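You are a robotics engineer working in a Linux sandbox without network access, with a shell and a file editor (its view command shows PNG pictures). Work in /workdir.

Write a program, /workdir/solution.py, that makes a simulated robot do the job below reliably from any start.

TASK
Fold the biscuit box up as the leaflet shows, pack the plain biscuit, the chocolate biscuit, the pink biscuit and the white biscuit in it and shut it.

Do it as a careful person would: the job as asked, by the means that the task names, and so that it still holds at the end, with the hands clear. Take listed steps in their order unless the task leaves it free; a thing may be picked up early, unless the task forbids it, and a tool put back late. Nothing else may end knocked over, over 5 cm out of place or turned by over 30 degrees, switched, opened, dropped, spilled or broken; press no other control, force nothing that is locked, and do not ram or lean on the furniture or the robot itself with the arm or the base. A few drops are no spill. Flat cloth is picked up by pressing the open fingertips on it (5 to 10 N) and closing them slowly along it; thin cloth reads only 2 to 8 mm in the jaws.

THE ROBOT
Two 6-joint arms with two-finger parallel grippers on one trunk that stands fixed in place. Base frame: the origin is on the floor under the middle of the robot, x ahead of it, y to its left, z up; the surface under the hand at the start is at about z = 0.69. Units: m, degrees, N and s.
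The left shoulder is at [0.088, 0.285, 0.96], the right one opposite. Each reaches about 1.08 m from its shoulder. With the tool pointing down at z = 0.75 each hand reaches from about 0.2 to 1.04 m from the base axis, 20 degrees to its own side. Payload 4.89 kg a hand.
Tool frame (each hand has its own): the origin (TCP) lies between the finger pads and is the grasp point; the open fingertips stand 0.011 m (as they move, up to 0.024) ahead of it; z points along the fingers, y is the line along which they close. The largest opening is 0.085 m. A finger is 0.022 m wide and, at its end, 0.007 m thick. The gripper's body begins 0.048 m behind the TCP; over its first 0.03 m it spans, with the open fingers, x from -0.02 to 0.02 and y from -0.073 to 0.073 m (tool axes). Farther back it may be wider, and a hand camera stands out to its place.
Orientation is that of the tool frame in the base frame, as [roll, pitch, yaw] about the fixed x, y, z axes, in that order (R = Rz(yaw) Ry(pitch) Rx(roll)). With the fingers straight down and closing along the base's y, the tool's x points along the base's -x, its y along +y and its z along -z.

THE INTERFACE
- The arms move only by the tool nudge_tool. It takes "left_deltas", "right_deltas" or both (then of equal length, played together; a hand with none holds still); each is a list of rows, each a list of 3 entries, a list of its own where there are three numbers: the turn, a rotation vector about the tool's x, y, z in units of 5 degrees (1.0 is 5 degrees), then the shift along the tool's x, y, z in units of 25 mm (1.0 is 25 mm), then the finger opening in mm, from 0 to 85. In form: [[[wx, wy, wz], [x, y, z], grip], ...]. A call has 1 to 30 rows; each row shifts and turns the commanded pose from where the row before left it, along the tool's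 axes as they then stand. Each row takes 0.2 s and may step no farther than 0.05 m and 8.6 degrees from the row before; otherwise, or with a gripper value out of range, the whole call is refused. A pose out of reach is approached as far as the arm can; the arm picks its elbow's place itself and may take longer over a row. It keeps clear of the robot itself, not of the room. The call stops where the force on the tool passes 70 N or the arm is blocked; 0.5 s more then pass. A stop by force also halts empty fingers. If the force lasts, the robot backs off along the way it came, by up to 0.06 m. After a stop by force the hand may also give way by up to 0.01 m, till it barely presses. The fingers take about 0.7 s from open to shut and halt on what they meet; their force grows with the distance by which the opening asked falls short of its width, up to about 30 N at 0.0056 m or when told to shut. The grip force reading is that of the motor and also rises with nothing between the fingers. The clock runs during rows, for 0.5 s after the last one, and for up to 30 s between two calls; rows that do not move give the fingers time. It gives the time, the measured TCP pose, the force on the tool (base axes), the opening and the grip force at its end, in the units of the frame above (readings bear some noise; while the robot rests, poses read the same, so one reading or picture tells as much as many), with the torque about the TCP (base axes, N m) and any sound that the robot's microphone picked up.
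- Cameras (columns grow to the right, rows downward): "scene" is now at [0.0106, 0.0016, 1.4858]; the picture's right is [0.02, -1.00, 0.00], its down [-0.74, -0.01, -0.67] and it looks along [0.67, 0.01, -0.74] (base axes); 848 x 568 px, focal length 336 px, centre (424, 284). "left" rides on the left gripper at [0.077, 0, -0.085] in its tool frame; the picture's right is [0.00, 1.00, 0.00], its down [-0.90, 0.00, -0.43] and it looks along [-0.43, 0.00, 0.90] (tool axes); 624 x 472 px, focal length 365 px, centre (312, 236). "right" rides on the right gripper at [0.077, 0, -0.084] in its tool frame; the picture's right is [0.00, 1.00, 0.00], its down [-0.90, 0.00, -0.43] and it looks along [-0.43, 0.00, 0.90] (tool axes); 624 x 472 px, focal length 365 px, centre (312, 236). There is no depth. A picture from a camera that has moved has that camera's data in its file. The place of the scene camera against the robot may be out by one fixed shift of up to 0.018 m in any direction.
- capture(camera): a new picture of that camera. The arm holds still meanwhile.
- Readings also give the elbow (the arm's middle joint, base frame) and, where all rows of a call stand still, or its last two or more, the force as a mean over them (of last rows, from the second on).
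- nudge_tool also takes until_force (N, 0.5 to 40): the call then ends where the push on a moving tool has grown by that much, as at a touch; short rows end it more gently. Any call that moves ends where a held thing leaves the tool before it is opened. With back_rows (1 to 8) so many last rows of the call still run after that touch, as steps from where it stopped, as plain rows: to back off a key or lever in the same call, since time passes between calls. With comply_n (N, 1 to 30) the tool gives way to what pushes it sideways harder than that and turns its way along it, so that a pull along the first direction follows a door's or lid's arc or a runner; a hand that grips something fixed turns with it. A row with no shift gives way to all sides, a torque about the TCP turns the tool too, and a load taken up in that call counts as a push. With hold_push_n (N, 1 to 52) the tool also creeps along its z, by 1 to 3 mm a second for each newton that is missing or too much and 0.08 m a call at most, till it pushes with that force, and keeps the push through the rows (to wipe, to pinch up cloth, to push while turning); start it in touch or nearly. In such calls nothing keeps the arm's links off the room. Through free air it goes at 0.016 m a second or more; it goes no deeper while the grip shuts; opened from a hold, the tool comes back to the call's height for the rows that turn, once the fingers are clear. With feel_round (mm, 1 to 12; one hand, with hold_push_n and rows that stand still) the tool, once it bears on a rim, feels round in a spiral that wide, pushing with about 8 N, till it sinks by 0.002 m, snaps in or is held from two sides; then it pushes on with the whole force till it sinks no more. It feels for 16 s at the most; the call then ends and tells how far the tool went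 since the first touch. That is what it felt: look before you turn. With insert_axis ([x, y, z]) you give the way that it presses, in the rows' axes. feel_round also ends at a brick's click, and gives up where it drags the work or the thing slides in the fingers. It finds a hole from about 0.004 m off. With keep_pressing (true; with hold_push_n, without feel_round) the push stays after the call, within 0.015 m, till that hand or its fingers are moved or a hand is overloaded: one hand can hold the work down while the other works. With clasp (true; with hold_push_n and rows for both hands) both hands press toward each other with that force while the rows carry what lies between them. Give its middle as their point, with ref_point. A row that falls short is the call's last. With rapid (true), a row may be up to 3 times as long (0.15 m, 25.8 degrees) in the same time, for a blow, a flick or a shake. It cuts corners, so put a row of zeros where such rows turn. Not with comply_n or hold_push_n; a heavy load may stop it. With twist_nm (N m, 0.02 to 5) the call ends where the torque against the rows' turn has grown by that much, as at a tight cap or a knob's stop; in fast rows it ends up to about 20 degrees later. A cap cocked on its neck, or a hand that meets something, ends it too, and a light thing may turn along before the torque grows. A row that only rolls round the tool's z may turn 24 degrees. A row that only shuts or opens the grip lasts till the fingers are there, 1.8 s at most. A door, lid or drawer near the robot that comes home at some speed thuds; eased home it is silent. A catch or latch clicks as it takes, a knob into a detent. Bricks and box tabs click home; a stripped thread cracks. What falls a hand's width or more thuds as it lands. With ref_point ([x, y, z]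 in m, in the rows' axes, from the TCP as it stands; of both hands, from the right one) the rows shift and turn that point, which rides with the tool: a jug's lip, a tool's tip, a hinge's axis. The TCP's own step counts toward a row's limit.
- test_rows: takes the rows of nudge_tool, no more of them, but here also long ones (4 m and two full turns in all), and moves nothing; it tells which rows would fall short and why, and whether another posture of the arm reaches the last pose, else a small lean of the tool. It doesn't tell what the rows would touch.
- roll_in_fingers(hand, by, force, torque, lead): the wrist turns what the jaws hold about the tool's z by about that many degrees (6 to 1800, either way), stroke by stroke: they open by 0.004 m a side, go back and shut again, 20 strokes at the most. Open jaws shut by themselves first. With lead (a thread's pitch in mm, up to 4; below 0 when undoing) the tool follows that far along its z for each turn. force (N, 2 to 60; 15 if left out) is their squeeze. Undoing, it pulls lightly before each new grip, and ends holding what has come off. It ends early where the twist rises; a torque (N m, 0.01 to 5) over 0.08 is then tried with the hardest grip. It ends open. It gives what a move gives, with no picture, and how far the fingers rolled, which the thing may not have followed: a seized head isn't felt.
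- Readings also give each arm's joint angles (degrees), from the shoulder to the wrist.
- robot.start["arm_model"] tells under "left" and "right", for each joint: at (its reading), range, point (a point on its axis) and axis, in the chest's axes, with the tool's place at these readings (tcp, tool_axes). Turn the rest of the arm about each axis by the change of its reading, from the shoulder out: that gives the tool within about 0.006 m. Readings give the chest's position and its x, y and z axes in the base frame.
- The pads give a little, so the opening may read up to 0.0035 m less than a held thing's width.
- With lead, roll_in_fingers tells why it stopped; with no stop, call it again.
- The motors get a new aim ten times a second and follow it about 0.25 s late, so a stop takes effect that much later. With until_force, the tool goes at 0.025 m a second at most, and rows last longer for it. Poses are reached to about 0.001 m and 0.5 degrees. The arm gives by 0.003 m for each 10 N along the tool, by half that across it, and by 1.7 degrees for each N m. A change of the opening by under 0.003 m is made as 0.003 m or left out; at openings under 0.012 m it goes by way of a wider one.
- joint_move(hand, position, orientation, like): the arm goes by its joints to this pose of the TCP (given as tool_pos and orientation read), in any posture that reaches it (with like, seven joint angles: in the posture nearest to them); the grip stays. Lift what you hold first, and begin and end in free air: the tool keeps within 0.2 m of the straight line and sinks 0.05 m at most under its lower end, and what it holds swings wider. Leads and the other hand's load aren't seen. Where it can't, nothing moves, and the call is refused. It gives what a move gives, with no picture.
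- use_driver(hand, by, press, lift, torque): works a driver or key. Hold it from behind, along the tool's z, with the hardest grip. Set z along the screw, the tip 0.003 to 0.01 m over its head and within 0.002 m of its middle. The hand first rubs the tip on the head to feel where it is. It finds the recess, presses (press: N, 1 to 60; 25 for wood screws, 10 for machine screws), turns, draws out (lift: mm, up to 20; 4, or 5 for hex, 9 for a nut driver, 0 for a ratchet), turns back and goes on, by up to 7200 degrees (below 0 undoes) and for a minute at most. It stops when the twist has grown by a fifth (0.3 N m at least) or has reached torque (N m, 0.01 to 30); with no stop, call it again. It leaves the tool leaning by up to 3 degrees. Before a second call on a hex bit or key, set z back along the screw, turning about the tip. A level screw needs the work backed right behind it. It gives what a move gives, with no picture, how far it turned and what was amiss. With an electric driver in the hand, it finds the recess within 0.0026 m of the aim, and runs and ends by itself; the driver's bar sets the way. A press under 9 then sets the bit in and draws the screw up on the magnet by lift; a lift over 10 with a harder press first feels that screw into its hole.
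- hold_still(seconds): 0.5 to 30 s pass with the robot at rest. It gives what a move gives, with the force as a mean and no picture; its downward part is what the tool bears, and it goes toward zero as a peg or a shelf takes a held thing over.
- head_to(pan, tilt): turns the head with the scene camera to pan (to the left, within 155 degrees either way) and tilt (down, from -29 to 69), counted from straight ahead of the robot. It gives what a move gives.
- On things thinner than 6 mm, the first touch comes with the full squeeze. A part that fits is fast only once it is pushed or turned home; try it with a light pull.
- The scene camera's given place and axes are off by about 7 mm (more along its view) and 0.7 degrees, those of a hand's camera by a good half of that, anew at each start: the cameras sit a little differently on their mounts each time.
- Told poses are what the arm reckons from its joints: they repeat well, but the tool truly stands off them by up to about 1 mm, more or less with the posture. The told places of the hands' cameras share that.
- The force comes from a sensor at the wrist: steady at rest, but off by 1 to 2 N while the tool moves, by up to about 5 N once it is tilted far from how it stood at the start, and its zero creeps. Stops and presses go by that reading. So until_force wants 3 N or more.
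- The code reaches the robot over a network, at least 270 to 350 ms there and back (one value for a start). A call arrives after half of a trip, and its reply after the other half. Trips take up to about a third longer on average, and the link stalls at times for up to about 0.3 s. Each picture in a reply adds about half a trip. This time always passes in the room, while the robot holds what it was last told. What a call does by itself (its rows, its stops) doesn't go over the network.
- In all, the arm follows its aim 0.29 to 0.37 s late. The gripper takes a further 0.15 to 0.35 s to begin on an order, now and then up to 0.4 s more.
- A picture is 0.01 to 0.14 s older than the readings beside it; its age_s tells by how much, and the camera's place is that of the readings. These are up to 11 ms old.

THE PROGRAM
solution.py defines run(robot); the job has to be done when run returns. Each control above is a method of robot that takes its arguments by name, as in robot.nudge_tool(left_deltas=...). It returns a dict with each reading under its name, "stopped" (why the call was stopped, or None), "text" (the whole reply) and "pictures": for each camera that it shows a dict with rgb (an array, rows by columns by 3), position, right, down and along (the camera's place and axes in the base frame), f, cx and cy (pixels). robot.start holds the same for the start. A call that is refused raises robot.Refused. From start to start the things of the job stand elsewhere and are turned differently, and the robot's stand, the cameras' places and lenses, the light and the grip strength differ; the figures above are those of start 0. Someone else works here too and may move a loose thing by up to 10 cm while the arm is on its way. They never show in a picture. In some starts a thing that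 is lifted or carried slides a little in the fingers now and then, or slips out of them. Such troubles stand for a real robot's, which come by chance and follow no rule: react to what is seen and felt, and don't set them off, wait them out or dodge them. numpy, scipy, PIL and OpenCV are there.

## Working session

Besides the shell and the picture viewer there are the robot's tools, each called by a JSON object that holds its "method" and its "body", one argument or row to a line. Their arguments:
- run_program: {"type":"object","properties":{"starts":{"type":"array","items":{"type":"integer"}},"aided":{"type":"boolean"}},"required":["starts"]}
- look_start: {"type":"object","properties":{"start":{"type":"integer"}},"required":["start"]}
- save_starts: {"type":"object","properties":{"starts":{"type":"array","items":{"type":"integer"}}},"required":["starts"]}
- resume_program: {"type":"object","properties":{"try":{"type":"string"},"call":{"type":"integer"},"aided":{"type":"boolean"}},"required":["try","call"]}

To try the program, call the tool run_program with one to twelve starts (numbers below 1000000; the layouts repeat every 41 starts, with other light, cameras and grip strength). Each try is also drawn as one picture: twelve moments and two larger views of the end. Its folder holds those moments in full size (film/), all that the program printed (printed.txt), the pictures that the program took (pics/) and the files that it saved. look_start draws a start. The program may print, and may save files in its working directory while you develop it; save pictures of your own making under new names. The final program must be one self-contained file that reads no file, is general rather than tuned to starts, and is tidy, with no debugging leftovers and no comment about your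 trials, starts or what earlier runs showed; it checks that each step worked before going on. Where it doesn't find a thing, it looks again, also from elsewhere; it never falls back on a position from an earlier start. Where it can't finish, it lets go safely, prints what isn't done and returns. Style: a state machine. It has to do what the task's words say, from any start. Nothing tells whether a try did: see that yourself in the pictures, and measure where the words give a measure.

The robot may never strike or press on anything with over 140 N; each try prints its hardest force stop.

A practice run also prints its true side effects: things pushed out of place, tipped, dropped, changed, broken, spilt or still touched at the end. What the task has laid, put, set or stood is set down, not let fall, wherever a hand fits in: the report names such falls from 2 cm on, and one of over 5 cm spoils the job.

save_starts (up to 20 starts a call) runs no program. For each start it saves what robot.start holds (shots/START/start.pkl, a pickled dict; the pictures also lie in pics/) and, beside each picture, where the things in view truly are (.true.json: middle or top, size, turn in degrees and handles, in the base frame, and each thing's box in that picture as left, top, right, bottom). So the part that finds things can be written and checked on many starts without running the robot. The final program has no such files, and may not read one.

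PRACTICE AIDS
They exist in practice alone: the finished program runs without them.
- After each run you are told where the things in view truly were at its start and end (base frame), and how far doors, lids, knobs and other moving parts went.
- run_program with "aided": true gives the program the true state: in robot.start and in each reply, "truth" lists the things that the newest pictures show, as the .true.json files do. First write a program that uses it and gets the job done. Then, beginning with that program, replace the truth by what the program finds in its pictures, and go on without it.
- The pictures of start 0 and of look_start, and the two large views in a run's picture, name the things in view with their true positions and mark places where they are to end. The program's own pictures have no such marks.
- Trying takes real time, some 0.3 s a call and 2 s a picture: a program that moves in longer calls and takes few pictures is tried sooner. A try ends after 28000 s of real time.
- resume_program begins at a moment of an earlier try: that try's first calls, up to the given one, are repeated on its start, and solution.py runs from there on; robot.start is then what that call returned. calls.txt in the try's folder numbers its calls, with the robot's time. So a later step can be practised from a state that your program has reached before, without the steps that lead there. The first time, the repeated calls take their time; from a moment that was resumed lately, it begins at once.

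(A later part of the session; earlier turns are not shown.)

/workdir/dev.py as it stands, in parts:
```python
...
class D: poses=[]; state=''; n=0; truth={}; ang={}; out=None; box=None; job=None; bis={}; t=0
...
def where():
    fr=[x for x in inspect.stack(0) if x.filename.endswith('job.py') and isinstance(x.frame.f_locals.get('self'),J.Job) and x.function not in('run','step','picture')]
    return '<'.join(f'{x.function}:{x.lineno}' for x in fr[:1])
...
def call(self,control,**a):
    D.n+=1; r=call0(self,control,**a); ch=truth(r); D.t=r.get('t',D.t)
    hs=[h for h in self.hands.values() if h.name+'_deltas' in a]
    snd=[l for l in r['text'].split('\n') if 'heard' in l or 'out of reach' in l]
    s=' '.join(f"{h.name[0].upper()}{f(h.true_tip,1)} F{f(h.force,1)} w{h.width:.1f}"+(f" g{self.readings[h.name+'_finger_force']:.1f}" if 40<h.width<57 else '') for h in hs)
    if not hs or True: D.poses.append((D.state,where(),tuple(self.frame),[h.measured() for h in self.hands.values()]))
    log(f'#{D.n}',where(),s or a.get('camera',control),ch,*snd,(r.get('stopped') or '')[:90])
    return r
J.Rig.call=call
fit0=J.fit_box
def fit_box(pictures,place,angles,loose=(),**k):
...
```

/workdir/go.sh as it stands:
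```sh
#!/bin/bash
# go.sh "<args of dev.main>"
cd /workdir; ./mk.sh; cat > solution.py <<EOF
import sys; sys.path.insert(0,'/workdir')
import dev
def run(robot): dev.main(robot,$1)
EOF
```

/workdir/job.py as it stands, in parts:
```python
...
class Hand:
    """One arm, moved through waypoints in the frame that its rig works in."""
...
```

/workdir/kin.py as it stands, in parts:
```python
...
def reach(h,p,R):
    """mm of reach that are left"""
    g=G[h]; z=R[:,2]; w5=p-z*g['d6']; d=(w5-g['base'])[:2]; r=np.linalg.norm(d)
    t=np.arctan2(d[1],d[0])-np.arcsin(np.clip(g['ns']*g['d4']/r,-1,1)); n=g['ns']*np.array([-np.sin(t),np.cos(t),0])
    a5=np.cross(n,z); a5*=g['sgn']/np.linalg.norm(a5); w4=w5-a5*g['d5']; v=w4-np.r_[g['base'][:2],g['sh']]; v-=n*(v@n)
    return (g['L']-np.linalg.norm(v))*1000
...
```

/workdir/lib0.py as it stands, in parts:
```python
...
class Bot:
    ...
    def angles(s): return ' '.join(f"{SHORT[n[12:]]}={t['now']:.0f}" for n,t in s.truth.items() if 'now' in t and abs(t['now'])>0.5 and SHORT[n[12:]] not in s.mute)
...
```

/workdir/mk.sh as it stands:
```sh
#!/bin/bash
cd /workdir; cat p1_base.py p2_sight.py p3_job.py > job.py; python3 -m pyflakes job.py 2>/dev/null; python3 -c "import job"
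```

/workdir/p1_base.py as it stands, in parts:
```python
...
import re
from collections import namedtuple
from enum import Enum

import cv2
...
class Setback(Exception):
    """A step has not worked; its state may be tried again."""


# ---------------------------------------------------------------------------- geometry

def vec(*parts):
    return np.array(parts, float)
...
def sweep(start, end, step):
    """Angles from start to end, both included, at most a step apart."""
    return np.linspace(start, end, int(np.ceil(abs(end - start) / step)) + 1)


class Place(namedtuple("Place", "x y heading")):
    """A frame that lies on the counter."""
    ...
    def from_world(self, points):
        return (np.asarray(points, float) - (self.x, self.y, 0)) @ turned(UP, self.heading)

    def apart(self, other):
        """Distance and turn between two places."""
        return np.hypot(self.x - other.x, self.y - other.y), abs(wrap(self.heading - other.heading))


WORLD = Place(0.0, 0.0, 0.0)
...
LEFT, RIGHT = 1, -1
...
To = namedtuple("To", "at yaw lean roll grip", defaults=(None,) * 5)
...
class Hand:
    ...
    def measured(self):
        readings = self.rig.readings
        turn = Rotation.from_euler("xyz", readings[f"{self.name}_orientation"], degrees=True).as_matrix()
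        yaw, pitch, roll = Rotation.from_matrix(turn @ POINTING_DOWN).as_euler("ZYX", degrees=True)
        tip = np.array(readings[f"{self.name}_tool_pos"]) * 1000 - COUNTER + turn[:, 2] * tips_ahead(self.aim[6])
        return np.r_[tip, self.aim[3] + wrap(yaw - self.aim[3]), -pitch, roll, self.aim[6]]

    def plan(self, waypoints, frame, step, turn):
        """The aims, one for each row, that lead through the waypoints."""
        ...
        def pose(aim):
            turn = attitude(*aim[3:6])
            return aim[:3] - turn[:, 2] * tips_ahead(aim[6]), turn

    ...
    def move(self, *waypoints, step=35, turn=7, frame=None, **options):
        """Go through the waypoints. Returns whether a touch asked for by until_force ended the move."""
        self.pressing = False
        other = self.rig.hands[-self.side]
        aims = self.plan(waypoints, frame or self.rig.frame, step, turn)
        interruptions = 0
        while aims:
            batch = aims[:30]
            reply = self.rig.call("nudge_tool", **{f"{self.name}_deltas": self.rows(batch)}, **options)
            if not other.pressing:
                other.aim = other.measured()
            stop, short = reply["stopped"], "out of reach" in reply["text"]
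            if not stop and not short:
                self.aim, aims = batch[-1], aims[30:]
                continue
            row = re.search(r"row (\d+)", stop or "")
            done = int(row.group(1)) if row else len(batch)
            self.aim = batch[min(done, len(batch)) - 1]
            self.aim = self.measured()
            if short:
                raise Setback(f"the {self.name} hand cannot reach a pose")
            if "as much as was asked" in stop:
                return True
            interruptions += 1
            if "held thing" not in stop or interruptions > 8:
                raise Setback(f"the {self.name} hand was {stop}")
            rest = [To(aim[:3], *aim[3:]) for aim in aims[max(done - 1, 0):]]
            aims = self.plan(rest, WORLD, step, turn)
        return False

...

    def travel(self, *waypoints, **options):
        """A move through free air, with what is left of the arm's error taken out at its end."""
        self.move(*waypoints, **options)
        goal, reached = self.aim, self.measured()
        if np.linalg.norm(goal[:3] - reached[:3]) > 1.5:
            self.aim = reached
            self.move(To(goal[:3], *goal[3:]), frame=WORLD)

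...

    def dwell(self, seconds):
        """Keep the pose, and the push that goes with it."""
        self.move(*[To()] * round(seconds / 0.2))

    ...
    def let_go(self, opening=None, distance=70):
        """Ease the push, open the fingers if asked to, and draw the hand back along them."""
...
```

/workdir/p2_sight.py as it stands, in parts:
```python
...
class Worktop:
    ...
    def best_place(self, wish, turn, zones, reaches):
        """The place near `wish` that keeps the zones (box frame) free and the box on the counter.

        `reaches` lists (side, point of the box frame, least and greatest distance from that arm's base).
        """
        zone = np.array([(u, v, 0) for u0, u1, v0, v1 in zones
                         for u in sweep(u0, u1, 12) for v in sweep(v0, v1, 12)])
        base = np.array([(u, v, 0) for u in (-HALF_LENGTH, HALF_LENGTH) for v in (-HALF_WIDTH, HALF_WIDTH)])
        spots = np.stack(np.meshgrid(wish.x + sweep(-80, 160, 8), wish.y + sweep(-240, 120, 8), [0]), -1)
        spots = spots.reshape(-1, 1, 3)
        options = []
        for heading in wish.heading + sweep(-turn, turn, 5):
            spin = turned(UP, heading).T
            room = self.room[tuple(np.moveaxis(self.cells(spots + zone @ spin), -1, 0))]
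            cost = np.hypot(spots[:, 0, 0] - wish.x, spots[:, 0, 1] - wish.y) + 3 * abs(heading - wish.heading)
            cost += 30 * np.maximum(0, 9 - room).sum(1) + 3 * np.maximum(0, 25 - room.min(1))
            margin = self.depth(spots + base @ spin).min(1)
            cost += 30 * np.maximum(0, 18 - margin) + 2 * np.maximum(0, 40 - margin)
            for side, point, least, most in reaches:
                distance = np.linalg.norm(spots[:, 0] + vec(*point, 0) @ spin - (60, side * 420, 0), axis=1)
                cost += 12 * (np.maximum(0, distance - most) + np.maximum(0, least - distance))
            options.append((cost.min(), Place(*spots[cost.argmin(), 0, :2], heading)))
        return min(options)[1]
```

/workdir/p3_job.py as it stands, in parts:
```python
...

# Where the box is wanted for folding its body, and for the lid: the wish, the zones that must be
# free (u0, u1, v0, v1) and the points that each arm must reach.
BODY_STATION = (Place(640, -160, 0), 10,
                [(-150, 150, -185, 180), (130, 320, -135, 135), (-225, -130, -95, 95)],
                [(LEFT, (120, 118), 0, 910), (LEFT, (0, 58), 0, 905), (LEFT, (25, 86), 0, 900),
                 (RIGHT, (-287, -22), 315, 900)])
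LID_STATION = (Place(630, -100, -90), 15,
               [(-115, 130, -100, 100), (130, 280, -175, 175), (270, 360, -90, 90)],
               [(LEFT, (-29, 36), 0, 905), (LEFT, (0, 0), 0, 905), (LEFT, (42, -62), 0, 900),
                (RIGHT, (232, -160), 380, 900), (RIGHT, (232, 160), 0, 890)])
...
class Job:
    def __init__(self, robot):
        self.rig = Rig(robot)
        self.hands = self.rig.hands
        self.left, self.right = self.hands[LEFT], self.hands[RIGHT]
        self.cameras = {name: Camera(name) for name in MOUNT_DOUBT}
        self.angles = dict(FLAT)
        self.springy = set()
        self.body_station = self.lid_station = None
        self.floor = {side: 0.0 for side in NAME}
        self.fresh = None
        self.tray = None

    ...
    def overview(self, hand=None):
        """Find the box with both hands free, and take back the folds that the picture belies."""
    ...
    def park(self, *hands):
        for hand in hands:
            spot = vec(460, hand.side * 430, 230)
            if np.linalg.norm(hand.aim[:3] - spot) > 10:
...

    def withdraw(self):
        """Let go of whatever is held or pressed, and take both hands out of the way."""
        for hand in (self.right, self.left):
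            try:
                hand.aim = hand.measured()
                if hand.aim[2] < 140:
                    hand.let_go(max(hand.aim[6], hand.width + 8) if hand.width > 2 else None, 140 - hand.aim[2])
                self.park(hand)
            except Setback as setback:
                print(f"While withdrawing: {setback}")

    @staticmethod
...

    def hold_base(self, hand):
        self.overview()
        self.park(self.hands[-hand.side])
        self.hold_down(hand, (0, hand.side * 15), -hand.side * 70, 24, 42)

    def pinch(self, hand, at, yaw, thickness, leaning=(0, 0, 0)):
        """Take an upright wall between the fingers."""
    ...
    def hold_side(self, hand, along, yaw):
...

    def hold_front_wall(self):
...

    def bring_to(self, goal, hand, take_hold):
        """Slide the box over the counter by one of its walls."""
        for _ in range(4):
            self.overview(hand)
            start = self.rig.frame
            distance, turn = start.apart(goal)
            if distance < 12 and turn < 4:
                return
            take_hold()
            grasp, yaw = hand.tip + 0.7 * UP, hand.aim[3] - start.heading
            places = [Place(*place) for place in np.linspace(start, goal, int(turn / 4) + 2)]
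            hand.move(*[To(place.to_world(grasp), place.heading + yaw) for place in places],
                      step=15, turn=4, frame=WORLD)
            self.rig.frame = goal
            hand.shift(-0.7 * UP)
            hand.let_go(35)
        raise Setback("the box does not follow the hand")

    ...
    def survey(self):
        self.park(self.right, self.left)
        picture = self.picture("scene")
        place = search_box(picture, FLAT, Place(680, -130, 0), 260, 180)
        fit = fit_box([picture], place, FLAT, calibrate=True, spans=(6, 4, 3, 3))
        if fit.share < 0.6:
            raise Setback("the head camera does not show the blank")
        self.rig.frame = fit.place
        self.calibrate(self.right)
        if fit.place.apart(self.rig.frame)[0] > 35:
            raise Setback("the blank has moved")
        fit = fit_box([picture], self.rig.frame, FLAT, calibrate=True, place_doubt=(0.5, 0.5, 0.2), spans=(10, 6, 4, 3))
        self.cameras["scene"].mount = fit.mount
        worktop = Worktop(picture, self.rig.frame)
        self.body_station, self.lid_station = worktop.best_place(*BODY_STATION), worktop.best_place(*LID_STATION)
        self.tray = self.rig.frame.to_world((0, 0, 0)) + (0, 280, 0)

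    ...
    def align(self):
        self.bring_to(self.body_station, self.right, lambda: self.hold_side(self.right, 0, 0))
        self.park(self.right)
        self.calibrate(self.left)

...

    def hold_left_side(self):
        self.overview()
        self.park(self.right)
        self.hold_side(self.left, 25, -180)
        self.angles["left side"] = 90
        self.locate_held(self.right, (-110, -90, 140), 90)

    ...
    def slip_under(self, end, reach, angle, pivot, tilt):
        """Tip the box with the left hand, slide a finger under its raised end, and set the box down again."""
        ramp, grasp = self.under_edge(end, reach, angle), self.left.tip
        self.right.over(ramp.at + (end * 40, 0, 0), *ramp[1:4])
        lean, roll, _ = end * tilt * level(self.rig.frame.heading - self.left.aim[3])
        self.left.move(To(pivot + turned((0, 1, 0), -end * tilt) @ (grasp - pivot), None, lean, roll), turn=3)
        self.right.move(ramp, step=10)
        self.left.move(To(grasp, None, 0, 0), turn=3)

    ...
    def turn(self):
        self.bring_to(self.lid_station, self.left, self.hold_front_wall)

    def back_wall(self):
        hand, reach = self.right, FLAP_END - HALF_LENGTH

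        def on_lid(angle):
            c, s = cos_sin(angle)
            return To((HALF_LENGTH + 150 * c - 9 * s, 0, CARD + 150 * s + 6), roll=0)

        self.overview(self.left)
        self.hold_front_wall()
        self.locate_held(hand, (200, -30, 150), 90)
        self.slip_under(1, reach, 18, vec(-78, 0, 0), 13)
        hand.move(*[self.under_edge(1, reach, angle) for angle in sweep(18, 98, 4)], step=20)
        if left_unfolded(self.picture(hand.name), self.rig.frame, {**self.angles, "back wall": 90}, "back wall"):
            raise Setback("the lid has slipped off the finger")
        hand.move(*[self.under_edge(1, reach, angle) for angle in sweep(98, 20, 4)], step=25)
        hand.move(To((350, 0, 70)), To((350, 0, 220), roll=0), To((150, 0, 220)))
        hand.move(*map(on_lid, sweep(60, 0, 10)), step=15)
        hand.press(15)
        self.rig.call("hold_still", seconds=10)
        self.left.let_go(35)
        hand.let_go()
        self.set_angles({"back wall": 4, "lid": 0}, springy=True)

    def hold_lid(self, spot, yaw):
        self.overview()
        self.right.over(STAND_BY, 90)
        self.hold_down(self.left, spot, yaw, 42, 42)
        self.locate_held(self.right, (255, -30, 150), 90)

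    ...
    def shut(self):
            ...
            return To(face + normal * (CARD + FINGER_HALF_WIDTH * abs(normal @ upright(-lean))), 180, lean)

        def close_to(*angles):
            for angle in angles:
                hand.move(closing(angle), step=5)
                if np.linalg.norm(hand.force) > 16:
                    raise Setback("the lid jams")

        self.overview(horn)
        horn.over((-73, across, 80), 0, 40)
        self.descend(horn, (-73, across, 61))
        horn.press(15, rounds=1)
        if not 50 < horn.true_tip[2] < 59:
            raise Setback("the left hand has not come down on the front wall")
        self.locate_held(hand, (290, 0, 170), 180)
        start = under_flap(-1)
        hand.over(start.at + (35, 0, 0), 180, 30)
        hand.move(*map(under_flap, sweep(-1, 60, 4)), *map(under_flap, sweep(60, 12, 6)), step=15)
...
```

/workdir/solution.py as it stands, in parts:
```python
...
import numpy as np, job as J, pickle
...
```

```bash
cd /workdir; python3 - <<'EOF'
s=open('p1_base.py').read()
old=s[s.index('    def travel(self'):s.index('    def dwell(self')]
new='''    def travel(self, *waypoints, frame=None):
        """A move through free air, with what is left of the arm's error taken out at its end."""
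        goal = self.plan(waypoints, frame or self.rig.frame, np.inf, np.inf)[-1]
        try:
            self.move(*waypoints, frame=frame)
        except OutOfReach:
            pass
        if np.linalg.norm(goal - self.measured()) > 1.5:
            self.aim = self.measured()
            self.move(To(goal[:3], *goal[3:]), frame=WORLD)

    def over(self, at, yaw, lean=0, roll=0, grip=0, height=100, frame=None):
        """Rise to a safe height, cross to above a point and come down to it."""
        frame = frame or self.rig.frame
        here = frame.from_world(self.aim[:3])
        self.travel(To((here[0], here[1], max(height, here[2]))),
                    To((at[0], at[1], max(height, at[2])), yaw, lean, roll, grip), To(at), frame=frame)

'''
s=s.replace(old,new)
s=s.replace('''    """A step has not worked; its state may be tried again."""
''','''    """A step has not worked; its state may be tried again."""


class OutOfReach(Setback):
    """An arm has fallen short of a pose."""
''')
s=s.replace('raise Setback(f"the {self.name} hand cannot reach a pose")','raise OutOfReach(f"the {self.name} hand cannot reach a pose")')
open('p1_base.py','w').write(s)

s=open('p2_sight.py').read()
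s=s.replace('wish.x + sweep(-80, 160, 8)','wish.x + sweep(-48, 160, 8)')
open('p2_sight.py','w').write(s)

s=open('p3_job.py').read()
old=s[s.index('# Where the box is wanted'):s.index('LID_STATION = ')]
new='''# Where the box is wanted for its sides, its front wall and its lid: the wish, how far it may be turned,
# the zones that must be free (u0, u1, v0, v1) and the points that each arm must reach.
SIDE_STATION = (Place(648, -160, 0), 10,
                [(-150, 150, -185, 180), (130, 320, -135, 135), (-195, -130, -95, 95)],
                [(LEFT, (120, 118), 0, 895), (LEFT, (0, 58), 0, 890)])
FRONT_STATION = (Place(664, -160, 0), 10,
                 [(-90, 130, -120, 120), (130, 320, -135, 135), (-225, -90, -95, 95)],
                 [(LEFT, (25, 86), 0, 885), (RIGHT, (-375, -22), 295, 900)])
'''
s=s.replace(old,new)
open('p3_job.py','w').write(s)
EOF
grep -n "stations.pkl" -l w/*.py; cat w/stations.py
```

```text
w/b2.py
w/b3.py
w/replay.py
w/st2.py
w/stations.py
import sys; sys.path.insert(0,'/workdir')
import pickle, json, glob, numpy as np, job as J
out={}
for s in range(40):
    st=pickle.load(open(f'shots/{s}/start.pkl','rb'))
    tr=json.load(open(glob.glob(f'shots/{s}/**/*scene.true.json',recursive=True)[0]))
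    tr=tr if isinstance(tr,list) else tr.get('things',tr)
    b=[t for t in tr if t['name']=='biscuit box'][0]
    pl=J.Place(b['centre'][0]*1000,b['centre'][1]*1000,J.wrap(b['yaw']+90))
    cam=J.Camera('scene'); pic=J.Picture(st['pictures']['scene'],cam)
    fit=J.fit_box([pic],pl,J.FLAT,calibrate=True,place_doubt=(.5,.5,.2),spans=(10,6,4,3)); cam.mount=fit.mount
    w=J.Worktop(pic,pl); th=w.room==0; th[np.ix_((w.XS>pl.x-20)&(w.XS<pl.x+400),(w.YS>pl.y-410)&(w.YS<pl.y+40))]=0; w.room=J.cv2.distanceTransform(np.uint8(~th),J.cv2.DIST_L2,5)*4
    a,c=w.best_place(*J.BODY_STATION),w.best_place(*J.LID_STATION)
    bis={t['name']:np.array(t['centre'][:2])*1000 for t in tr if t['name'].endswith(' biscuit')}
    out[s]=(tuple(pl),tuple(a),tuple(c),bis)
    print(s,*['%.0f,%.0f,%.0f'%tuple(p) for p in (a,c)],end=' | ')
pickle.dump(out,open('w/stations.pkl','wb'))
```

```bash
cd /workdir; python3 - <<'EOF'
s=open('p1_base.py').read()
s=s.replace('''        except OutOfReach:
            pass
''','''        except OutOfReach:
            if np.linalg.norm(goal[:2] - self.aim[:2]) > 25:
                self.move(*waypoints[-2:], frame=frame)
''')
open('p1_base.py','w').write(s)

s=open('p3_job.py').read()
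s=s.replace("self.body_station = self.lid_station = None","self.side_station = self.front_station = self.lid_station = None")
s=s.replace('''        self.body_station, self.lid_station = worktop.best_place(*BODY_STATION), worktop.best_place(*LID_STATION)
''','''        self.side_station, self.front_station, self.lid_station = (
            worktop.best_place(*station) for station in (SIDE_STATION, FRONT_STATION, LID_STATION))
''')
s=s.replace('''    def hold_base(self, hand):
        self.overview()
''','''    def hold_base(self, hand):
        if self.angles["right side"]:
            self.bring_to(self.side_station, self.right)
        else:
            self.overview()
''')
old=s[s.index('    def bring_to(self'):s.index('            grasp, yaw = hand.tip + 0.7')]
new='''    def bring_to(self, goal, looker):
        """Find the box and, unless it stands at the goal, slide it there by one of its walls."""
        hand = self.left if goal is self.lid_station else self.right
        for _ in range(4):
            self.overview(looker)
            start = self.rig.frame
            distance, turn = start.apart(goal)
            if distance < 14 and turn < 4:
                return
            self.park(self.hands[-hand.side])
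            if hand is self.left:
                self.hold_front_wall()
            else:
                self.hold_side(hand, 0, 0)
'''
s=s.replace(old,new)
s=s.replace("self.bring_to(self.body_station, self.right, lambda: self.hold_side(self.right, 0, 0))","self.bring_to(self.side_station, self.right)")
s=s.replace('''    def hold_left_side(self):
        self.overview()
''','''    def hold_left_side(self):
        self.bring_to(self.front_station, self.right)
''')
s=s.replace("self.bring_to(self.lid_station, self.left, self.hold_front_wall)","self.bring_to(self.lid_station, self.left)")
s=s.replace('''        self.overview(self.left)
        self.hold_front_wall()''','''        self.bring_to(self.lid_station, self.left)
        self.hold_front_wall()''')
s=s.replace('''    def hold_lid(self, spot, yaw):
        self.overview()
''','''    def hold_lid(self, spot, yaw):
        self.bring_to(self.lid_station, self.right)
''')
s=s.replace('''        self.overview(horn)
''','''        self.bring_to(self.lid_station, horn)
''')
s=s.replace('''                    hand.let_go(max(hand.aim[6], hand.width + 8) if hand.width > 2 else None, 140 - hand.aim[2])
                self.park(hand)
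            except Setback as setback:
                print(f"While withdrawing: {setback}")
''','''                    with suppress(OutOfReach):
                        hand.let_go(max(hand.aim[6], hand.width + 8) if hand.width > 2 else None, 140 - hand.aim[2])
                self.park(hand)
            except Setback as setback:
                print(f"While withdrawing: {setback}")
''')
s=s.replace("ramp.at + (end * 40, 0, 0)","ramp.at + (end * 30, 0, 0)")
open('p3_job.py','w').write(s)
s=open('p1_base.py').read()
s=s.replace("from collections import namedtuple\n","from collections import namedtuple\nfrom contextlib import suppress\n")
open('p1_base.py','w').write(s)

s=open('w/stations.py').read()
s=s.replace("a,c=w.best_place(*J.BODY_STATION),w.best_place(*J.LID_STATION)","a,b,c=w.best_place(*J.SIDE_STATION),w.best_place(*J.FRONT_STATION),w.best_place(*J.LID_STATION)")
s=s.replace("out[s]=(tuple(pl),tuple(a),tuple(c),bis)","out[s]=(tuple(pl),tuple(a),tuple(c),bis,tuple(b))").replace("for p in (a,c)]","for p in (a,b,c)]")
open('w/stations.py','w').write(s)
EOF
./mk.sh; python3 w/stations.py
```

```text
0 648,-168,0 664,-168,0 630,-100,-90 | 1 648,-160,0 664,-160,0 638,-68,-90 | 2 632,-184,0 656,-168,-5 630,-100,-90 | 3 648,-184,0 664,-160,-5 630,-100,-90 | 4 640,-200,0 664,-160,-10 630,-132,-90 | 5 648,-160,0 664,-160,0 622,-84,-90 | 6 664,-200,0 672,-168,-5 678,-132,-90 | 7 616,-280,0 664,-216,-5 630,-212,-90 | 8 648,-184,-5 664,-160,-10 630,-124,-90 | 9 648,-160,0 664,-160,0 630,-60,-90 | 10 624,-248,0 656,-208,-10 630,-180,-90 | 11 600,-304,0 656,-264,-10 638,-244,-90 | 12 648,-160,0 664,-160,0 630,-68,-90 | 13 664,-224,0 672,-192,0 678,-164,-90 | 14 600,-304,0 672,-240,-5 598,-220,-90 | 15 648,-200,0 664,-160,-10 630,-132,-90 | 16 624,-264,0 656,-216,-10 630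,-196,-90 | 17 640,-176,0 664,-160,0 630,-100,-90 | 18 648,-160,0 664,-160,0 638,-60,-90 | 19 608,-248,-5 656,-232,-10 630,-196,-90 | 20 640,-200,0 640,-160,0 638,-140,-90 | 21 648,-160,0 664,-160,0 630,-68,-90 | 22 632,-256,0 664,-224,-5 630,-188,-90 | 23 608,-264,-5 640,-248,-10 630,-196,-90 | 24 648,-160,0 664,-160,0 630,-100,-90 | 25 640,-184,-10 656,-184,-10 630,-132,-90 | 26 616,-272,0 632,-224,-10 630,-204,-90 | 27 640,-216,0 656,-168,-10 630,-140,-90 | 28 632,-256,0 664,-200,-10 606,-180,-90 | 29 640,-216,0 632,-176,0 630,-140,-90 | 30 624,-272,0 664,-232,-5 638,-204,-90 | 31 664,-208,0 664,-176,0 678,-140,-90 | 32 648,-296,0 664,-264,-10 678,-228,-90 | 33 648,-160,0 664,-160,0 638,-68,-90 | 34 648,-224,0 664,-168,-10 638,-156,-90 | 35 600,-280,-5 648,-256,-10 630,-212,-90 | 36 664,-224,0 680,-168,-10 670,-148,-90 | 37 648,-160,0 664,-160,0 630,-60,-90 | 38 624,-208,0 640,-184,-5 630,-132,-90 | 39 600,-280,-5 656,-264,-10 630,-220,-90 | 
```

```bash
cd /workdir; python3 - <<'EOF'
s=open('dev.py').read()
s=s.replace('''    if not hs or True: D.poses.append((D.state,where(),tuple(self.frame),[h.measured() for h in self.hands.values()]))
''','')
s=s.replace('''fit0=J.fit_box''','''rows0=J.Hand.rows
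def rows(self,aims):
    w=where()
    for a in aims: D.poses.append((D.state,w,tuple(self.rig.frame),[a if h is self else h.aim for h in self.rig.hands.values()]))
    return rows0(self,aims)
J.Hand.rows=rows
fit0=J.fit_box''')
open('dev.py','w').write(s)
EOF
./go.sh "strict=False"
```

```text
(no output)
```

{"method": "run_program", "body": {
  "starts": [73,55,52,80,61,47],
  "aided": true
}}

```text
start 73: the program ran to its end; ended at 1156 s after 458 calls; force stops 0; side effects: none; picture: runs/053_start73/film.png
truly, at the start (base frame, m): biscuit box middle [0.755, -0.25, 0.691], turned -101.0 degrees; plain biscuit middle [0.732, -0.041, 0.708], turned -50.0 degrees; biscuit box inside top [0.756, -0.25, 0.693], turned -101.0 degrees; chocolate biscuit middle [0.795, 0.016, 0.708], turned 0.0 degrees; pink biscuit middle [0.673, 0.031, 0.708], turned 50.0 degrees; white biscuit middle [0.736, 0.087, 0.708], turned 100.0 degrees; biscuit box inner wall middle [0.598, -0.22, 0.691], turned to -0.0 degrees (shut 90.0, open 0.0); biscuit box wall top middle [0.626, -0.225, 0.691], turned to -0.0 degrees (shut 90.0, open 0.0); biscuit box right front ear middle [0.633, -0.341, 0.691], turned to -0.0 degrees (shut 90.0, open 0.0); biscuit box front wall middle [0.654, -0.231, 0.691], turned to -0.0 degrees (shut 90.0, open 0.0); biscuit box right side middle [0.733, -0.36, 0.691], turned to -0.0 degrees (shut 90.0, open 0.0); biscuit box left front ear middle [0.675, -0.121, 0.691], turned to -0.0 degrees (shut 90.0, open 0.0); biscuit tray middle [0.734, 0.023, 0.694], turned 40.0 degrees; biscuit box left side middle [0.776, -0.14, 0.691], turned to -0.0 degrees (shut 90.0, open 0.0); biscuit box right back ear middle [0.833, -0.379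, 0.691], turned to 0.0 degrees (shut 90.0, open 0.0); biscuit box back wall middle [0.855, -0.269, 0.691], turned to -0.0 degrees (shut 90.0, open 0.0)
truly, at the end (base frame, m): biscuit box middle [0.677, -0.204, 0.691], turned 170.0 degrees; plain biscuit middle [0.708, -0.241, 0.707], turned -127.0 degrees; biscuit box inside top [0.677, -0.205, 0.693], turned 170.0 degrees; chocolate biscuit middle [0.646, -0.17, 0.707], turned -17.0 degrees; pink biscuit middle [0.637, -0.232, 0.707], turned 33.0 degrees; white biscuit middle [0.717, -0.188, 0.707], turned 83.0 degrees; biscuit box right back ear middle [0.606, -0.265, 0.717], turned to 89.4 degrees (shut 90.0, open 0.0); biscuit box back wall middle [0.663, -0.28, 0.717], turned to 87.5 degrees (shut 90.0, open 0.0); biscuit box right lid wing middle [0.596, -0.192, 0.724], turned to 91.4 degrees (shut 90.0, open 0.0); biscuit box right side middle [0.591, -0.188, 0.717], turned to 89.2 degrees (shut 90.0, open 0.0); biscuit box lid middle [0.676, -0.211, 0.744], turned to 91.5 degrees (shut 90.0, open 0.0); biscuit box left back ear middle [0.721, -0.286, 0.717], turned to 89.4 degrees (shut 90.0, open 0.0); biscuit box right front ear middle [0.633, -0.121, 0.717], turned to 89.6 degrees (shut 90.0, open 0.0); biscuit box left lid wing middle [0.756, -0.222, 0.724], turned to 91.7 degrees (shut 90.0, open 0.0); biscuit box wall top middle [0.69, -0.131, 0.743], turned to 88.3 degrees (shut 90.0, open 0.0); biscuit box lid flap middle [0.689, -0.139, 0.724], turned to 88.1 degrees (shut 90.0, open 0.0)
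truly, parts that move: biscuit box inner wall turns from 90 (shut) to 0 (open) degrees: -0 at the start, -0 to 108.9 on the way, 90.9 at the end; biscuit box wall top turns from 90 (shut) to 0 (open) degrees: -0 at the start, -0 to 97.9 on the way, 88.3 at the end; biscuit box right front ear turns from 90 (shut) to 0 (open) degrees: -0 at the start, -4.2 to 150.3 on the way, 89.6 at the end; biscuit box front wall turns from 90 (shut) to 0 (open) degrees: -0 at the start, -0.1 to 90.6 on the way, 89.4 at the end; biscuit box right side turns from 90 (shut) to 0 (open) degrees: -0 at the start, -0 to 136.6 on the way, 89.2 at the end; biscuit box left front ear turns from 90 (shut) to 0 (open) degrees: -0 at the start, -2.2 to 147.5 on the way, 89.6 at the end; biscuit box left side turns from 90 (shut) to 0 (open) degrees: -0 at the start, -0 to 135.5 on the way, 89.5 at the end; biscuit box right back ear turns from 90 (shut) to 0 (open) degrees: 0 at the start, -4.2 to 148 on the way, 89.4 at the end
The biscuits are packed and the box is shut.

start 55: the program ran to its end; ended at 1147 s after 444 calls; force stops 0; side effects: none; picture: runs/053_start55/film.png
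truly, at the start (base frame, m): biscuit box middle [0.61, -0.225, 0.691], turned -106.0 degrees; plain biscuit middle [0.776, 0.057, 0.708], turned 81.0 degrees; biscuit box inside top [0.612, -0.226, 0.693], turned -106.0 degrees; chocolate biscuit middle [0.691, 0.068, 0.708], turned 131.0 degrees; pink biscuit middle [0.76, -0.035, 0.708], turned -179.0 degrees; white biscuit middle [0.676, -0.023, 0.708], turned -129.0 degrees; biscuit box right front ear middle [0.481, -0.305, 0.691], turned to -0.0 degrees (shut 90.0, open 0.0); biscuit box right side middle [0.579, -0.333, 0.691], turned to 0.0 degrees (shut 90.0, open 0.0); biscuit box front wall middle [0.512, -0.197, 0.691], turned to -0.0 degrees (shut 90.0, open 0.0); biscuit box wall top middle [0.484, -0.189, 0.691], turned to -0.0 degrees (shut 90.0, open 0.0); biscuit box inner wall middle [0.457, -0.181, 0.691], turned to -0.0 degrees (shut 90.0, open 0.0); biscuit box right back ear middle [0.677, -0.361, 0.691], turned to 0.0 degrees (shut 90.0, open 0.0); biscuit box back wall middle [0.708, -0.253, 0.691], turned to -0.0 degrees (shut 90.0, open 0.0); biscuit box left front ear middle [0.542, -0.089, 0.691], turned to -0.0 degrees (shut 90.0, open 0.0); biscuit tray middle [0.726, 0.017, 0.694], turned 171.0 degrees; biscuit box left side middle [0.641, -0.117, 0.691], turned to -0.0 degrees (shut 90.0, open 0.0)
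truly, at the end (base frame, m): biscuit box middle [0.591, -0.204, 0.691], turned 180.0 degrees; plain biscuit middle [0.627, -0.238, 0.707], turned 74.0 degrees; biscuit box inside top [0.591, -0.206, 0.693], turned 180.0 degrees; chocolate biscuit middle [0.554, -0.178, 0.707], turned 124.0 degrees; pink biscuit middle [0.554, -0.237, 0.707], turned 173.0 degrees; white biscuit middle [0.627, -0.179, 0.707], turned -136.0 degrees; biscuit box right back ear middle [0.532, -0.277, 0.717], turned to 89.4 degrees (shut 90.0, open 0.0); biscuit box back wall middle [0.591, -0.282, 0.717], turned to 87.5 degrees (shut 90.0, open 0.0); biscuit box right lid wing middle [0.51, -0.207, 0.724], turned to 92.6 degrees (shut 90.0, open 0.0); biscuit box right side middle [0.504, -0.204, 0.717], turned to 89.2 degrees (shut 90.0, open 0.0); biscuit box lid middle [0.591, -0.212, 0.744], turned to 91.7 degrees (shut 90.0, open 0.0); biscuit box left back ear middle [0.649, -0.278, 0.717], turned to 89.4 degrees (shut 90.0, open 0.0); biscuit box left lid wing middle [0.672, -0.209, 0.724], turned to 92.6 degrees (shut 90.0, open 0.0); biscuit box right front ear middle [0.534, -0.13, 0.717], turned to 89.6 degrees (shut 90.0, open 0.0); biscuit box wall top middle [0.592, -0.131, 0.743], turned to 88.5 degrees (shut 90.0, open 0.0); biscuit box left side middle [0.678, -0.205, 0.717], turned to 89.7 degrees (shut 90.0, open 0.0)
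truly, parts that move: biscuit box right front ear turns from 90 (shut) to 0 (open) degrees: -0 at the start, -5.9 to 147.9 on the way, 89.6 at the end; biscuit box right side turns from 90 (shut) to 0 (open) degrees: 0 at the start, 0 to 137.5 on the way, 89.2 at the end; biscuit box front wall turns from 90 (shut) to 0 (open) degrees: -0 at the start, -0 to 90.5 on the way, 89.4 at the end; biscuit box wall top turns from 90 (shut) to 0 (open) degrees: -0 at the start, -0 to 97.7 on the way, 88.5 at the end; biscuit box inner wall turns from 90 (shut) to 0 (open) degrees: -0 at the start, -0 to 108.5 on the way, 90.7 at the end; biscuit box right back ear turns from 90 (shut) to 0 (open) degrees: 0 at the start, -5.9 to 147.9 on the way, 89.4 at the end; biscuit box back wall turns from 90 (shut) to 0 (open) degrees: -0 at the start, -0.2 to 90.5 on the way, 87.5 at the end; biscuit box left front ear turns from 90 (shut) to 0 (open) degrees: -0 at the start, -5.7 to 146 on the way, 89.6 at the end
The biscuits are packed and the box is shut.

start 52: the program ran to its end; ended at 1373 s after 543 calls; force stops 0; side effects: none; picture: runs/053_start52/film.png
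truly, at the start (base frame, m): biscuit box middle [0.731, -0.271, 0.691], turned -95.0 degrees; plain biscuit middle [0.593, 0.03, 0.708], turned -134.0 degrees; biscuit box inside top [0.733, -0.271, 0.693], turned -95.0 degrees; chocolate biscuit middle [0.655, -0.028, 0.708], turned -84.0 degrees; pink biscuit middle [0.658, 0.096, 0.708], turned -34.0 degrees; white biscuit middle [0.721, 0.038, 0.708], turned 16.0 degrees; biscuit box right side middle [0.722, -0.383, 0.691], turned to -0.0 degrees (shut 90.0, open 0.0); biscuit box right back ear middle [0.823, -0.391, 0.691], turned to 0.0 degrees (shut 90.0, open 0.0); biscuit box right front ear middle [0.62, -0.374, 0.691], turned to -0.0 degrees (shut 90.0, open 0.0); biscuit box back wall middle [0.833, -0.28, 0.691], turned to -0.0 degrees (shut 90.0, open 0.0); biscuit box front wall middle [0.63, -0.262, 0.691], turned to -0.0 degrees (shut 90.0, open 0.0); biscuit box wall top middle [0.601, -0.26, 0.691], turned to -0.0 degrees (shut 90.0, open 0.0); biscuit box inner wall middle [0.572, -0.257, 0.691], turned to -0.0 degrees (shut 90.0, open 0.0); biscuit box left side middle [0.741, -0.159, 0.691], turned to -0.0 degrees (shut 90.0, open 0.0); biscuit box right lid wing middle [0.924, -0.389, 0.691], turned to 0.0 degrees (shut 90.0, open 0.0); biscuit box lid middle [0.93, -0.288, 0.691], turned to 0.0 degrees (shut 90.0, open 0.0)
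truly, at the end (base frame, m): biscuit box middle [0.683, -0.21, 0.691], turned -165.0 degrees; plain biscuit middle [0.727, -0.232, 0.707], turned -123.0 degrees; biscuit box inside top [0.684, -0.212, 0.693], turned -165.0 degrees; chocolate biscuit middle [0.64, -0.193, 0.707], turned -76.0 degrees; pink biscuit middle [0.657, -0.25, 0.707], turned -26.0 degrees; white biscuit middle [0.711, -0.174, 0.707], turned 24.0 degrees; biscuit box right back ear middle [0.646, -0.297, 0.717], turned to 89.4 degrees (shut 90.0, open 0.0); biscuit box right lid wing middle [0.605, -0.235, 0.724], turned to 91.5 degrees (shut 90.0, open 0.0); biscuit box right side middle [0.599, -0.233, 0.717], turned to 89.2 degrees (shut 90.0, open 0.0); biscuit box back wall middle [0.703, -0.285, 0.717], turned to 87.4 degrees (shut 90.0, open 0.0); biscuit box lid middle [0.685, -0.217, 0.744], turned to 91.5 degrees (shut 90.0, open 0.0); biscuit box right front ear middle [0.609, -0.154, 0.717], turned to 89.6 degrees (shut 90.0, open 0.0); biscuit box wall top middle [0.664, -0.139, 0.743], turned to 88.4 degrees (shut 90.0, open 0.0); biscuit box left back ear middle [0.758, -0.266, 0.717], turned to 89.4 degrees (shut 90.0, open 0.0); biscuit box lid flap middle [0.666, -0.147, 0.724], turned to 88.0 degrees (shut 90.0, open 0.0); biscuit box inner wall middle [0.665, -0.143, 0.718], turned to 90.8 degrees (shut 90.0, open 0.0)
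truly, parts that move: biscuit box right side turns from 90 (shut) to 0 (open) degrees: -0 at the start, -0 to 134.5 on the way, 89.2 at the end; biscuit box right back ear turns from 90 (shut) to 0 (open) degrees: 0 at the start, -0.6 to 148.3 on the way, 89.4 at the end; biscuit box right front ear turns from 90 (shut) to 0 (open) degrees: -0 at the start, -0.6 to 149.2 on the way, 89.6 at the end; biscuit box back wall turns from 90 (shut) to 0 (open) degrees: -0 at the start, -0.1 to 90.5 on the way, 87.4 at the end; biscuit box front wall turns from 90 (shut) to 0 (open) degrees: -0 at the start, -0 to 90.5 on the way, 89.4 at the end; biscuit box wall top turns from 90 (shut) to 0 (open) degrees: -0 at the start, -0 to 96.1 on the way, 88.4 at the end; biscuit box inner wall turns from 90 (shut) to 0 (open) degrees: -0 at the start, -0 to 106 on the way, 90.8 at the end; biscuit box left side turns from 90 (shut) to 0 (open) degrees: -0 at the start, -0 to 136.8 on the way, 89.6 at the end
Setback while rolling the inner wall over into its slots: the inner wall has not come down against the front wall
Setback while rolling the inner wall over into its slots: the box is not in sight
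Setback while rolling the inner wall over into its slots: the box does not show where it is held
Setback while rolling the inner wall over into its slots: the box is not in sight
The biscuits are packed and the box is shut.

start 80: the program ran to its end; ended at 1143 s after 447 calls; force stops 0; side effects: none; picture: runs/053_start80/film.png
truly, at the start (base frame, m): biscuit box middle [0.613, -0.237, 0.691], turned -101.0 degrees; plain biscuit middle [0.698, -0.014, 0.708], turned -5.0 degrees; biscuit box inside top [0.614, -0.237, 0.693], turned -101.0 degrees; chocolate biscuit middle [0.703, 0.071, 0.708], turned 45.0 degrees; pink biscuit middle [0.605, -0.005, 0.708], turned 95.0 degrees; white biscuit middle [0.61, 0.08, 0.708], turned 145.0 degrees; biscuit box back wall middle [0.713, -0.256, 0.691], turned to -0.0 degrees (shut 90.0, open 0.0); biscuit box right side middle [0.592, -0.347, 0.691], turned to -0.0 degrees (shut 90.0, open 0.0); biscuit box right back ear middle [0.692, -0.366, 0.691], turned to 0.0 degrees (shut 90.0, open 0.0); biscuit box front wall middle [0.512, -0.217, 0.691], turned to -0.0 degrees (shut 90.0, open 0.0); biscuit box left side middle [0.634, -0.126, 0.691], turned to -0.0 degrees (shut 90.0, open 0.0); biscuit box right front ear middle [0.491, -0.328, 0.691], turned to -0.0 degrees (shut 90.0, open 0.0); biscuit box wall top middle [0.484, -0.212, 0.691], turned to -0.0 degrees (shut 90.0, open 0.0); biscuit box left back ear middle [0.733, -0.146, 0.691], turned to 0.0 degrees (shut 90.0, open 0.0); biscuit box lid middle [0.808, -0.274, 0.691], turned to 0.0 degrees (shut 90.0, open 0.0); biscuit box inner wall middle [0.456, -0.207, 0.691], turned to -0.0 degrees (shut 90.0, open 0.0)
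truly, at the end (base frame, m): biscuit box middle [0.627, -0.198, 0.691], turned 175.0 degrees; plain biscuit middle [0.661, -0.233, 0.707], turned -16.0 degrees; biscuit box inside top [0.627, -0.199, 0.693], turned 175.0 degrees; chocolate biscuit middle [0.593, -0.167, 0.707], turned 34.0 degrees; pink biscuit middle [0.588, -0.226, 0.707], turned 84.0 degrees; white biscuit middle [0.665, -0.172, 0.707], turned 133.0 degrees; biscuit box right back ear middle [0.563, -0.266, 0.717], turned to 89.4 degrees (shut 90.0, open 0.0); biscuit box back wall middle [0.62, -0.275, 0.717], turned to 87.4 degrees (shut 90.0, open 0.0); biscuit box right lid wing middle [0.545, -0.194, 0.724], turned to 91.7 degrees (shut 90.0, open 0.0); biscuit box right side middle [0.54, -0.19, 0.717], turned to 89.2 degrees (shut 90.0, open 0.0); biscuit box lid middle [0.626, -0.205, 0.744], turned to 91.4 degrees (shut 90.0, open 0.0); biscuit box left back ear middle [0.678, -0.276, 0.717], turned to 89.4 degrees (shut 90.0, open 0.0); biscuit box left lid wing middle [0.707, -0.208, 0.724], turned to 92.6 degrees (shut 90.0, open 0.0); biscuit box right front ear middle [0.575, -0.12, 0.717], turned to 89.6 degrees (shut 90.0, open 0.0); biscuit box wall top middle [0.633, -0.124, 0.743], turned to 89.0 degrees (shut 90.0, open 0.0); biscuit box lid flap middle [0.632, -0.133, 0.724], turned to 88.1 degrees (shut 90.0, open 0.0)
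truly, parts that move: biscuit box back wall turns from 90 (shut) to 0 (open) degrees: -0 at the start, -0.4 to 90.5 on the way, 87.4 at the end; biscuit box right side turns from 90 (shut) to 0 (open) degrees: -0 at the start, -0 to 137.4 on the way, 89.2 at the end; biscuit box right back ear turns from 90 (shut) to 0 (open) degrees: 0 at the start, -5.8 to 147.8 on the way, 89.4 at the end; biscuit box front wall turns from 90 (shut) to 0 (open) degrees: -0 at the start, -0 to 90.6 on the way, 89.4 at the end; biscuit box left side turns from 90 (shut) to 0 (open) degrees: -0 at the start, -0 to 136.4 on the way, 89.8 at the end; biscuit box right front ear turns from 90 (shut) to 0 (open) degrees: -0 at the start, -5.8 to 146.2 on the way, 89.6 at the end; biscuit box wall top turns from 90 (shut) to 0 (open) degrees: -0 at the start, -0 to 98 on the way, 89 at the end; biscuit box left back ear turns from 90 (shut) to 0 (open) degrees: 0 at the start, -3.9 to 149.2 on the way, 89.4 at the end
The biscuits are packed and the box is shut.

start 61: the program ran to its end; ended at 1118 s after 436 calls; force stops 0; side effects: none; picture: runs/053_start61/film.png
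truly, at the start (base frame, m): biscuit box middle [0.567, -0.124, 0.691], turned -108.0 degrees; plain biscuit middle [0.595, 0.076, 0.708], turned -90.0 degrees; biscuit box inside top [0.569, -0.124, 0.693], turned -108.0 degrees; chocolate biscuit middle [0.68, 0.078, 0.708], turned -40.0 degrees; pink biscuit middle [0.596, 0.169, 0.708], turned 10.0 degrees; white biscuit middle [0.681, 0.171, 0.708], turned 60.0 degrees; biscuit box back wall middle [0.664, -0.155, 0.691], turned to -0.0 degrees (shut 90.0, open 0.0); biscuit box right side middle [0.532, -0.23, 0.691], turned to 0.0 degrees (shut 90.0, open 0.0); biscuit box right back ear middle [0.629, -0.262, 0.691], turned to 0.0 degrees (shut 90.0, open 0.0); biscuit box front wall middle [0.47, -0.092, 0.691], turned to -0.0 degrees (shut 90.0, open 0.0); biscuit box left side middle [0.602, -0.017, 0.691], turned to -0.0 degrees (shut 90.0, open 0.0); biscuit box right front ear middle [0.435, -0.198, 0.691], turned to -0.0 degrees (shut 90.0, open 0.0); biscuit box lid middle [0.756, -0.185, 0.691], turned to 0.0 degrees (shut 90.0, open 0.0); biscuit box left back ear middle [0.698, -0.049, 0.691], turned to 0.0 degrees (shut 90.0, open 0.0); box leaflet middle [0.868, 0.259, 0.823], turned -87.0 degrees; biscuit box right lid wing middle [0.728, -0.283, 0.691], turned to 0.0 degrees (shut 90.0, open 0.0)
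truly, at the end (base frame, m): biscuit box middle [0.626, -0.128, 0.691], turned -180.0 degrees; plain biscuit middle [0.664, -0.159, 0.707], turned -96.0 degrees; biscuit box inside top [0.626, -0.13, 0.693], turned -180.0 degrees; chocolate biscuit middle [0.589, -0.101, 0.707], turned -45.0 degrees; pink biscuit middle [0.592, -0.162, 0.707], turned 4.0 degrees; white biscuit middle [0.662, -0.099, 0.707], turned 54.0 degrees; biscuit box right back ear middle [0.568, -0.202, 0.717], turned to 89.4 degrees (shut 90.0, open 0.0); biscuit box back wall middle [0.626, -0.206, 0.717], turned to 87.5 degrees (shut 90.0, open 0.0); biscuit box right lid wing middle [0.544, -0.133, 0.724], turned to 91.5 degrees (shut 90.0, open 0.0); biscuit box right side middle [0.539, -0.129, 0.717], turned to 89.2 degrees (shut 90.0, open 0.0); biscuit box left back ear middle [0.684, -0.202, 0.717], turned to 89.4 degrees (shut 90.0, open 0.0); biscuit box lid middle [0.626, -0.136, 0.743], turned to 91.8 degrees (shut 90.0, open 0.0); biscuit tray middle [0.638, 0.124, 0.694], turned 0.0 degrees; cooling rack middle [0.72, 0.7, 0.699], turned -92.0 degrees; biscuit box left lid wing middle [0.707, -0.132, 0.724], turned to 91.9 degrees (shut 90.0, open 0.0)
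truly, parts that move: biscuit box back wall turns from 90 (shut) to 0 (open) degrees: -0 at the start, -0 to 89.8 on the way, 87.5 at the end; biscuit box right side turns from 90 (shut) to 0 (open) degrees: 0 at the start, 0 to 136.3 on the way, 89.2 at the end; biscuit box right back ear turns from 90 (shut) to 0 (open) degrees: 0 at the start, -3.7 to 148.7 on the way, 89.4 at the end; biscuit box front wall turns from 90 (shut) to 0 (open) degrees: -0 at the start, -0 to 90.6 on the way, 89.4 at the end; biscuit box left side turns from 90 (shut) to 0 (open) degrees: -0 at the start, -0 to 136.6 on the way, 89.6 at the end; biscuit box right front ear turns from 90 (shut) to 0 (open) degrees: -0 at the start, -3.7 to 147.4 on the way, 89.6 at the end; biscuit box lid turns from 90 (shut) to 0 (open) degrees: 0 at the start, -2.9 to 91.8 on the way, 91.8 at the end; biscuit box left back ear turns from 90 (shut) to 0 (open) degrees: 0 at the start, -4.2 to 150.8 on the way, 89.4 at the end
The biscuits are packed and the box is shut.

start 47: the program ran to its end; ended at 1109 s after 444 calls; force stops 0; side effects: none; picture: runs/053_start47/film.png
truly, at the start (base frame, m): biscuit box middle [0.714, -0.153, 0.691], turned -107.0 degrees; plain biscuit middle [0.791, 0.113, 0.708], turned 32.0 degrees; biscuit box inside top [0.716, -0.153, 0.693], turned -107.0 degrees; chocolate biscuit middle [0.744, 0.184, 0.708], turned 82.0 degrees; pink biscuit middle [0.712, 0.064, 0.708], turned 132.0 degrees; white biscuit middle [0.665, 0.135, 0.708], turned -178.0 degrees; biscuit box right front ear middle [0.584, -0.231, 0.691], turned to -0.0 degrees (shut 90.0, open 0.0); biscuit box right side middle [0.683, -0.26, 0.691], turned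 to 0.0 degrees (shut 90.0, open 0.0); biscuit box front wall middle [0.616, -0.124, 0.691], turned to -0.0 degrees (shut 90.0, open 0.0); biscuit box wall top middle [0.589, -0.116, 0.691], turned to -0.0 degrees (shut 90.0, open 0.0); biscuit box inner wall middle [0.561, -0.107, 0.691], turned to -0.0 degrees (shut 90.0, open 0.0); biscuit box right back ear middle [0.78, -0.289, 0.691], turned to 0.0 degrees (shut 90.0, open 0.0); biscuit tray middle [0.728, 0.124, 0.694], turned 122.0 degrees; biscuit box left front ear middle [0.648, -0.016, 0.691], turned to -0.0 degrees (shut 90.0, open 0.0); biscuit box back wall middle [0.813, -0.182, 0.691], turned to -0.0 degrees (shut 90.0, open 0.0); biscuit box left side middle [0.746, -0.045, 0.691], turned to -0.0 degrees (shut 90.0, open 0.0)
truly, at the end (base frame, m): biscuit box middle [0.665, -0.129, 0.691], turned 179.0 degrees; plain biscuit middle [0.704, -0.164, 0.707], turned 25.0 degrees; biscuit box inside top [0.665, -0.131, 0.693], turned 179.0 degrees; chocolate biscuit middle [0.632, -0.103, 0.707], turned 75.0 degrees; pink biscuit middle [0.632, -0.164, 0.707], turned 125.0 degrees; white biscuit middle [0.703, -0.106, 0.707], turned 174.0 degrees; biscuit box right back ear middle [0.605, -0.202, 0.717], turned to 89.4 degrees (shut 90.0, open 0.0); biscuit box back wall middle [0.664, -0.207, 0.717], turned to 87.4 degrees (shut 90.0, open 0.0); biscuit box right lid wing middle [0.584, -0.132, 0.725], turned to 93.7 degrees (shut 90.0, open 0.0); biscuit box right side middle [0.578, -0.128, 0.717], turned to 89.2 degrees (shut 90.0, open 0.0); biscuit box lid middle [0.665, -0.136, 0.744], turned to 91.3 degrees (shut 90.0, open 0.0); biscuit box left back ear middle [0.722, -0.203, 0.717], turned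 to 89.4 degrees (shut 90.0, open 0.0)
truly, parts that move: biscuit box right front ear turns from 90 (shut) to 0 (open) degrees: -0 at the start, -3.8 to 148.9 on the way, 89.6 at the end; biscuit box right side turns from 90 (shut) to 0 (open) degrees: 0 at the start, 0 to 136.4 on the way, 89.2 at the end; biscuit box front wall turns from 90 (shut) to 0 (open) degrees: -0 at the start, -0 to 90.6 on the way, 89.4 at the end; biscuit box wall top turns from 90 (shut) to 0 (open) degrees: -0 at the start, -0 to 97.9 on the way, 89.3 at the end; biscuit box inner wall turns from 90 (shut) to 0 (open) degrees: -0 at the start, -0 to 107.9 on the way, 89.9 at the end; biscuit box right back ear turns from 90 (shut) to 0 (open) degrees: 0 at the start, -3.7 to 146.7 on the way, 89.4 at the end; biscuit box left front ear turns from 90 (shut) to 0 (open) degrees: -0 at the start, -3.9 to 146.3 on the way, 89.6 at the end; biscuit box back wall turns from 90 (shut) to 0 (open) degrees: -0 at the start, -0.2 to 89.2 on the way, 87.4 at the end
The biscuits are packed and the box is shut.
```

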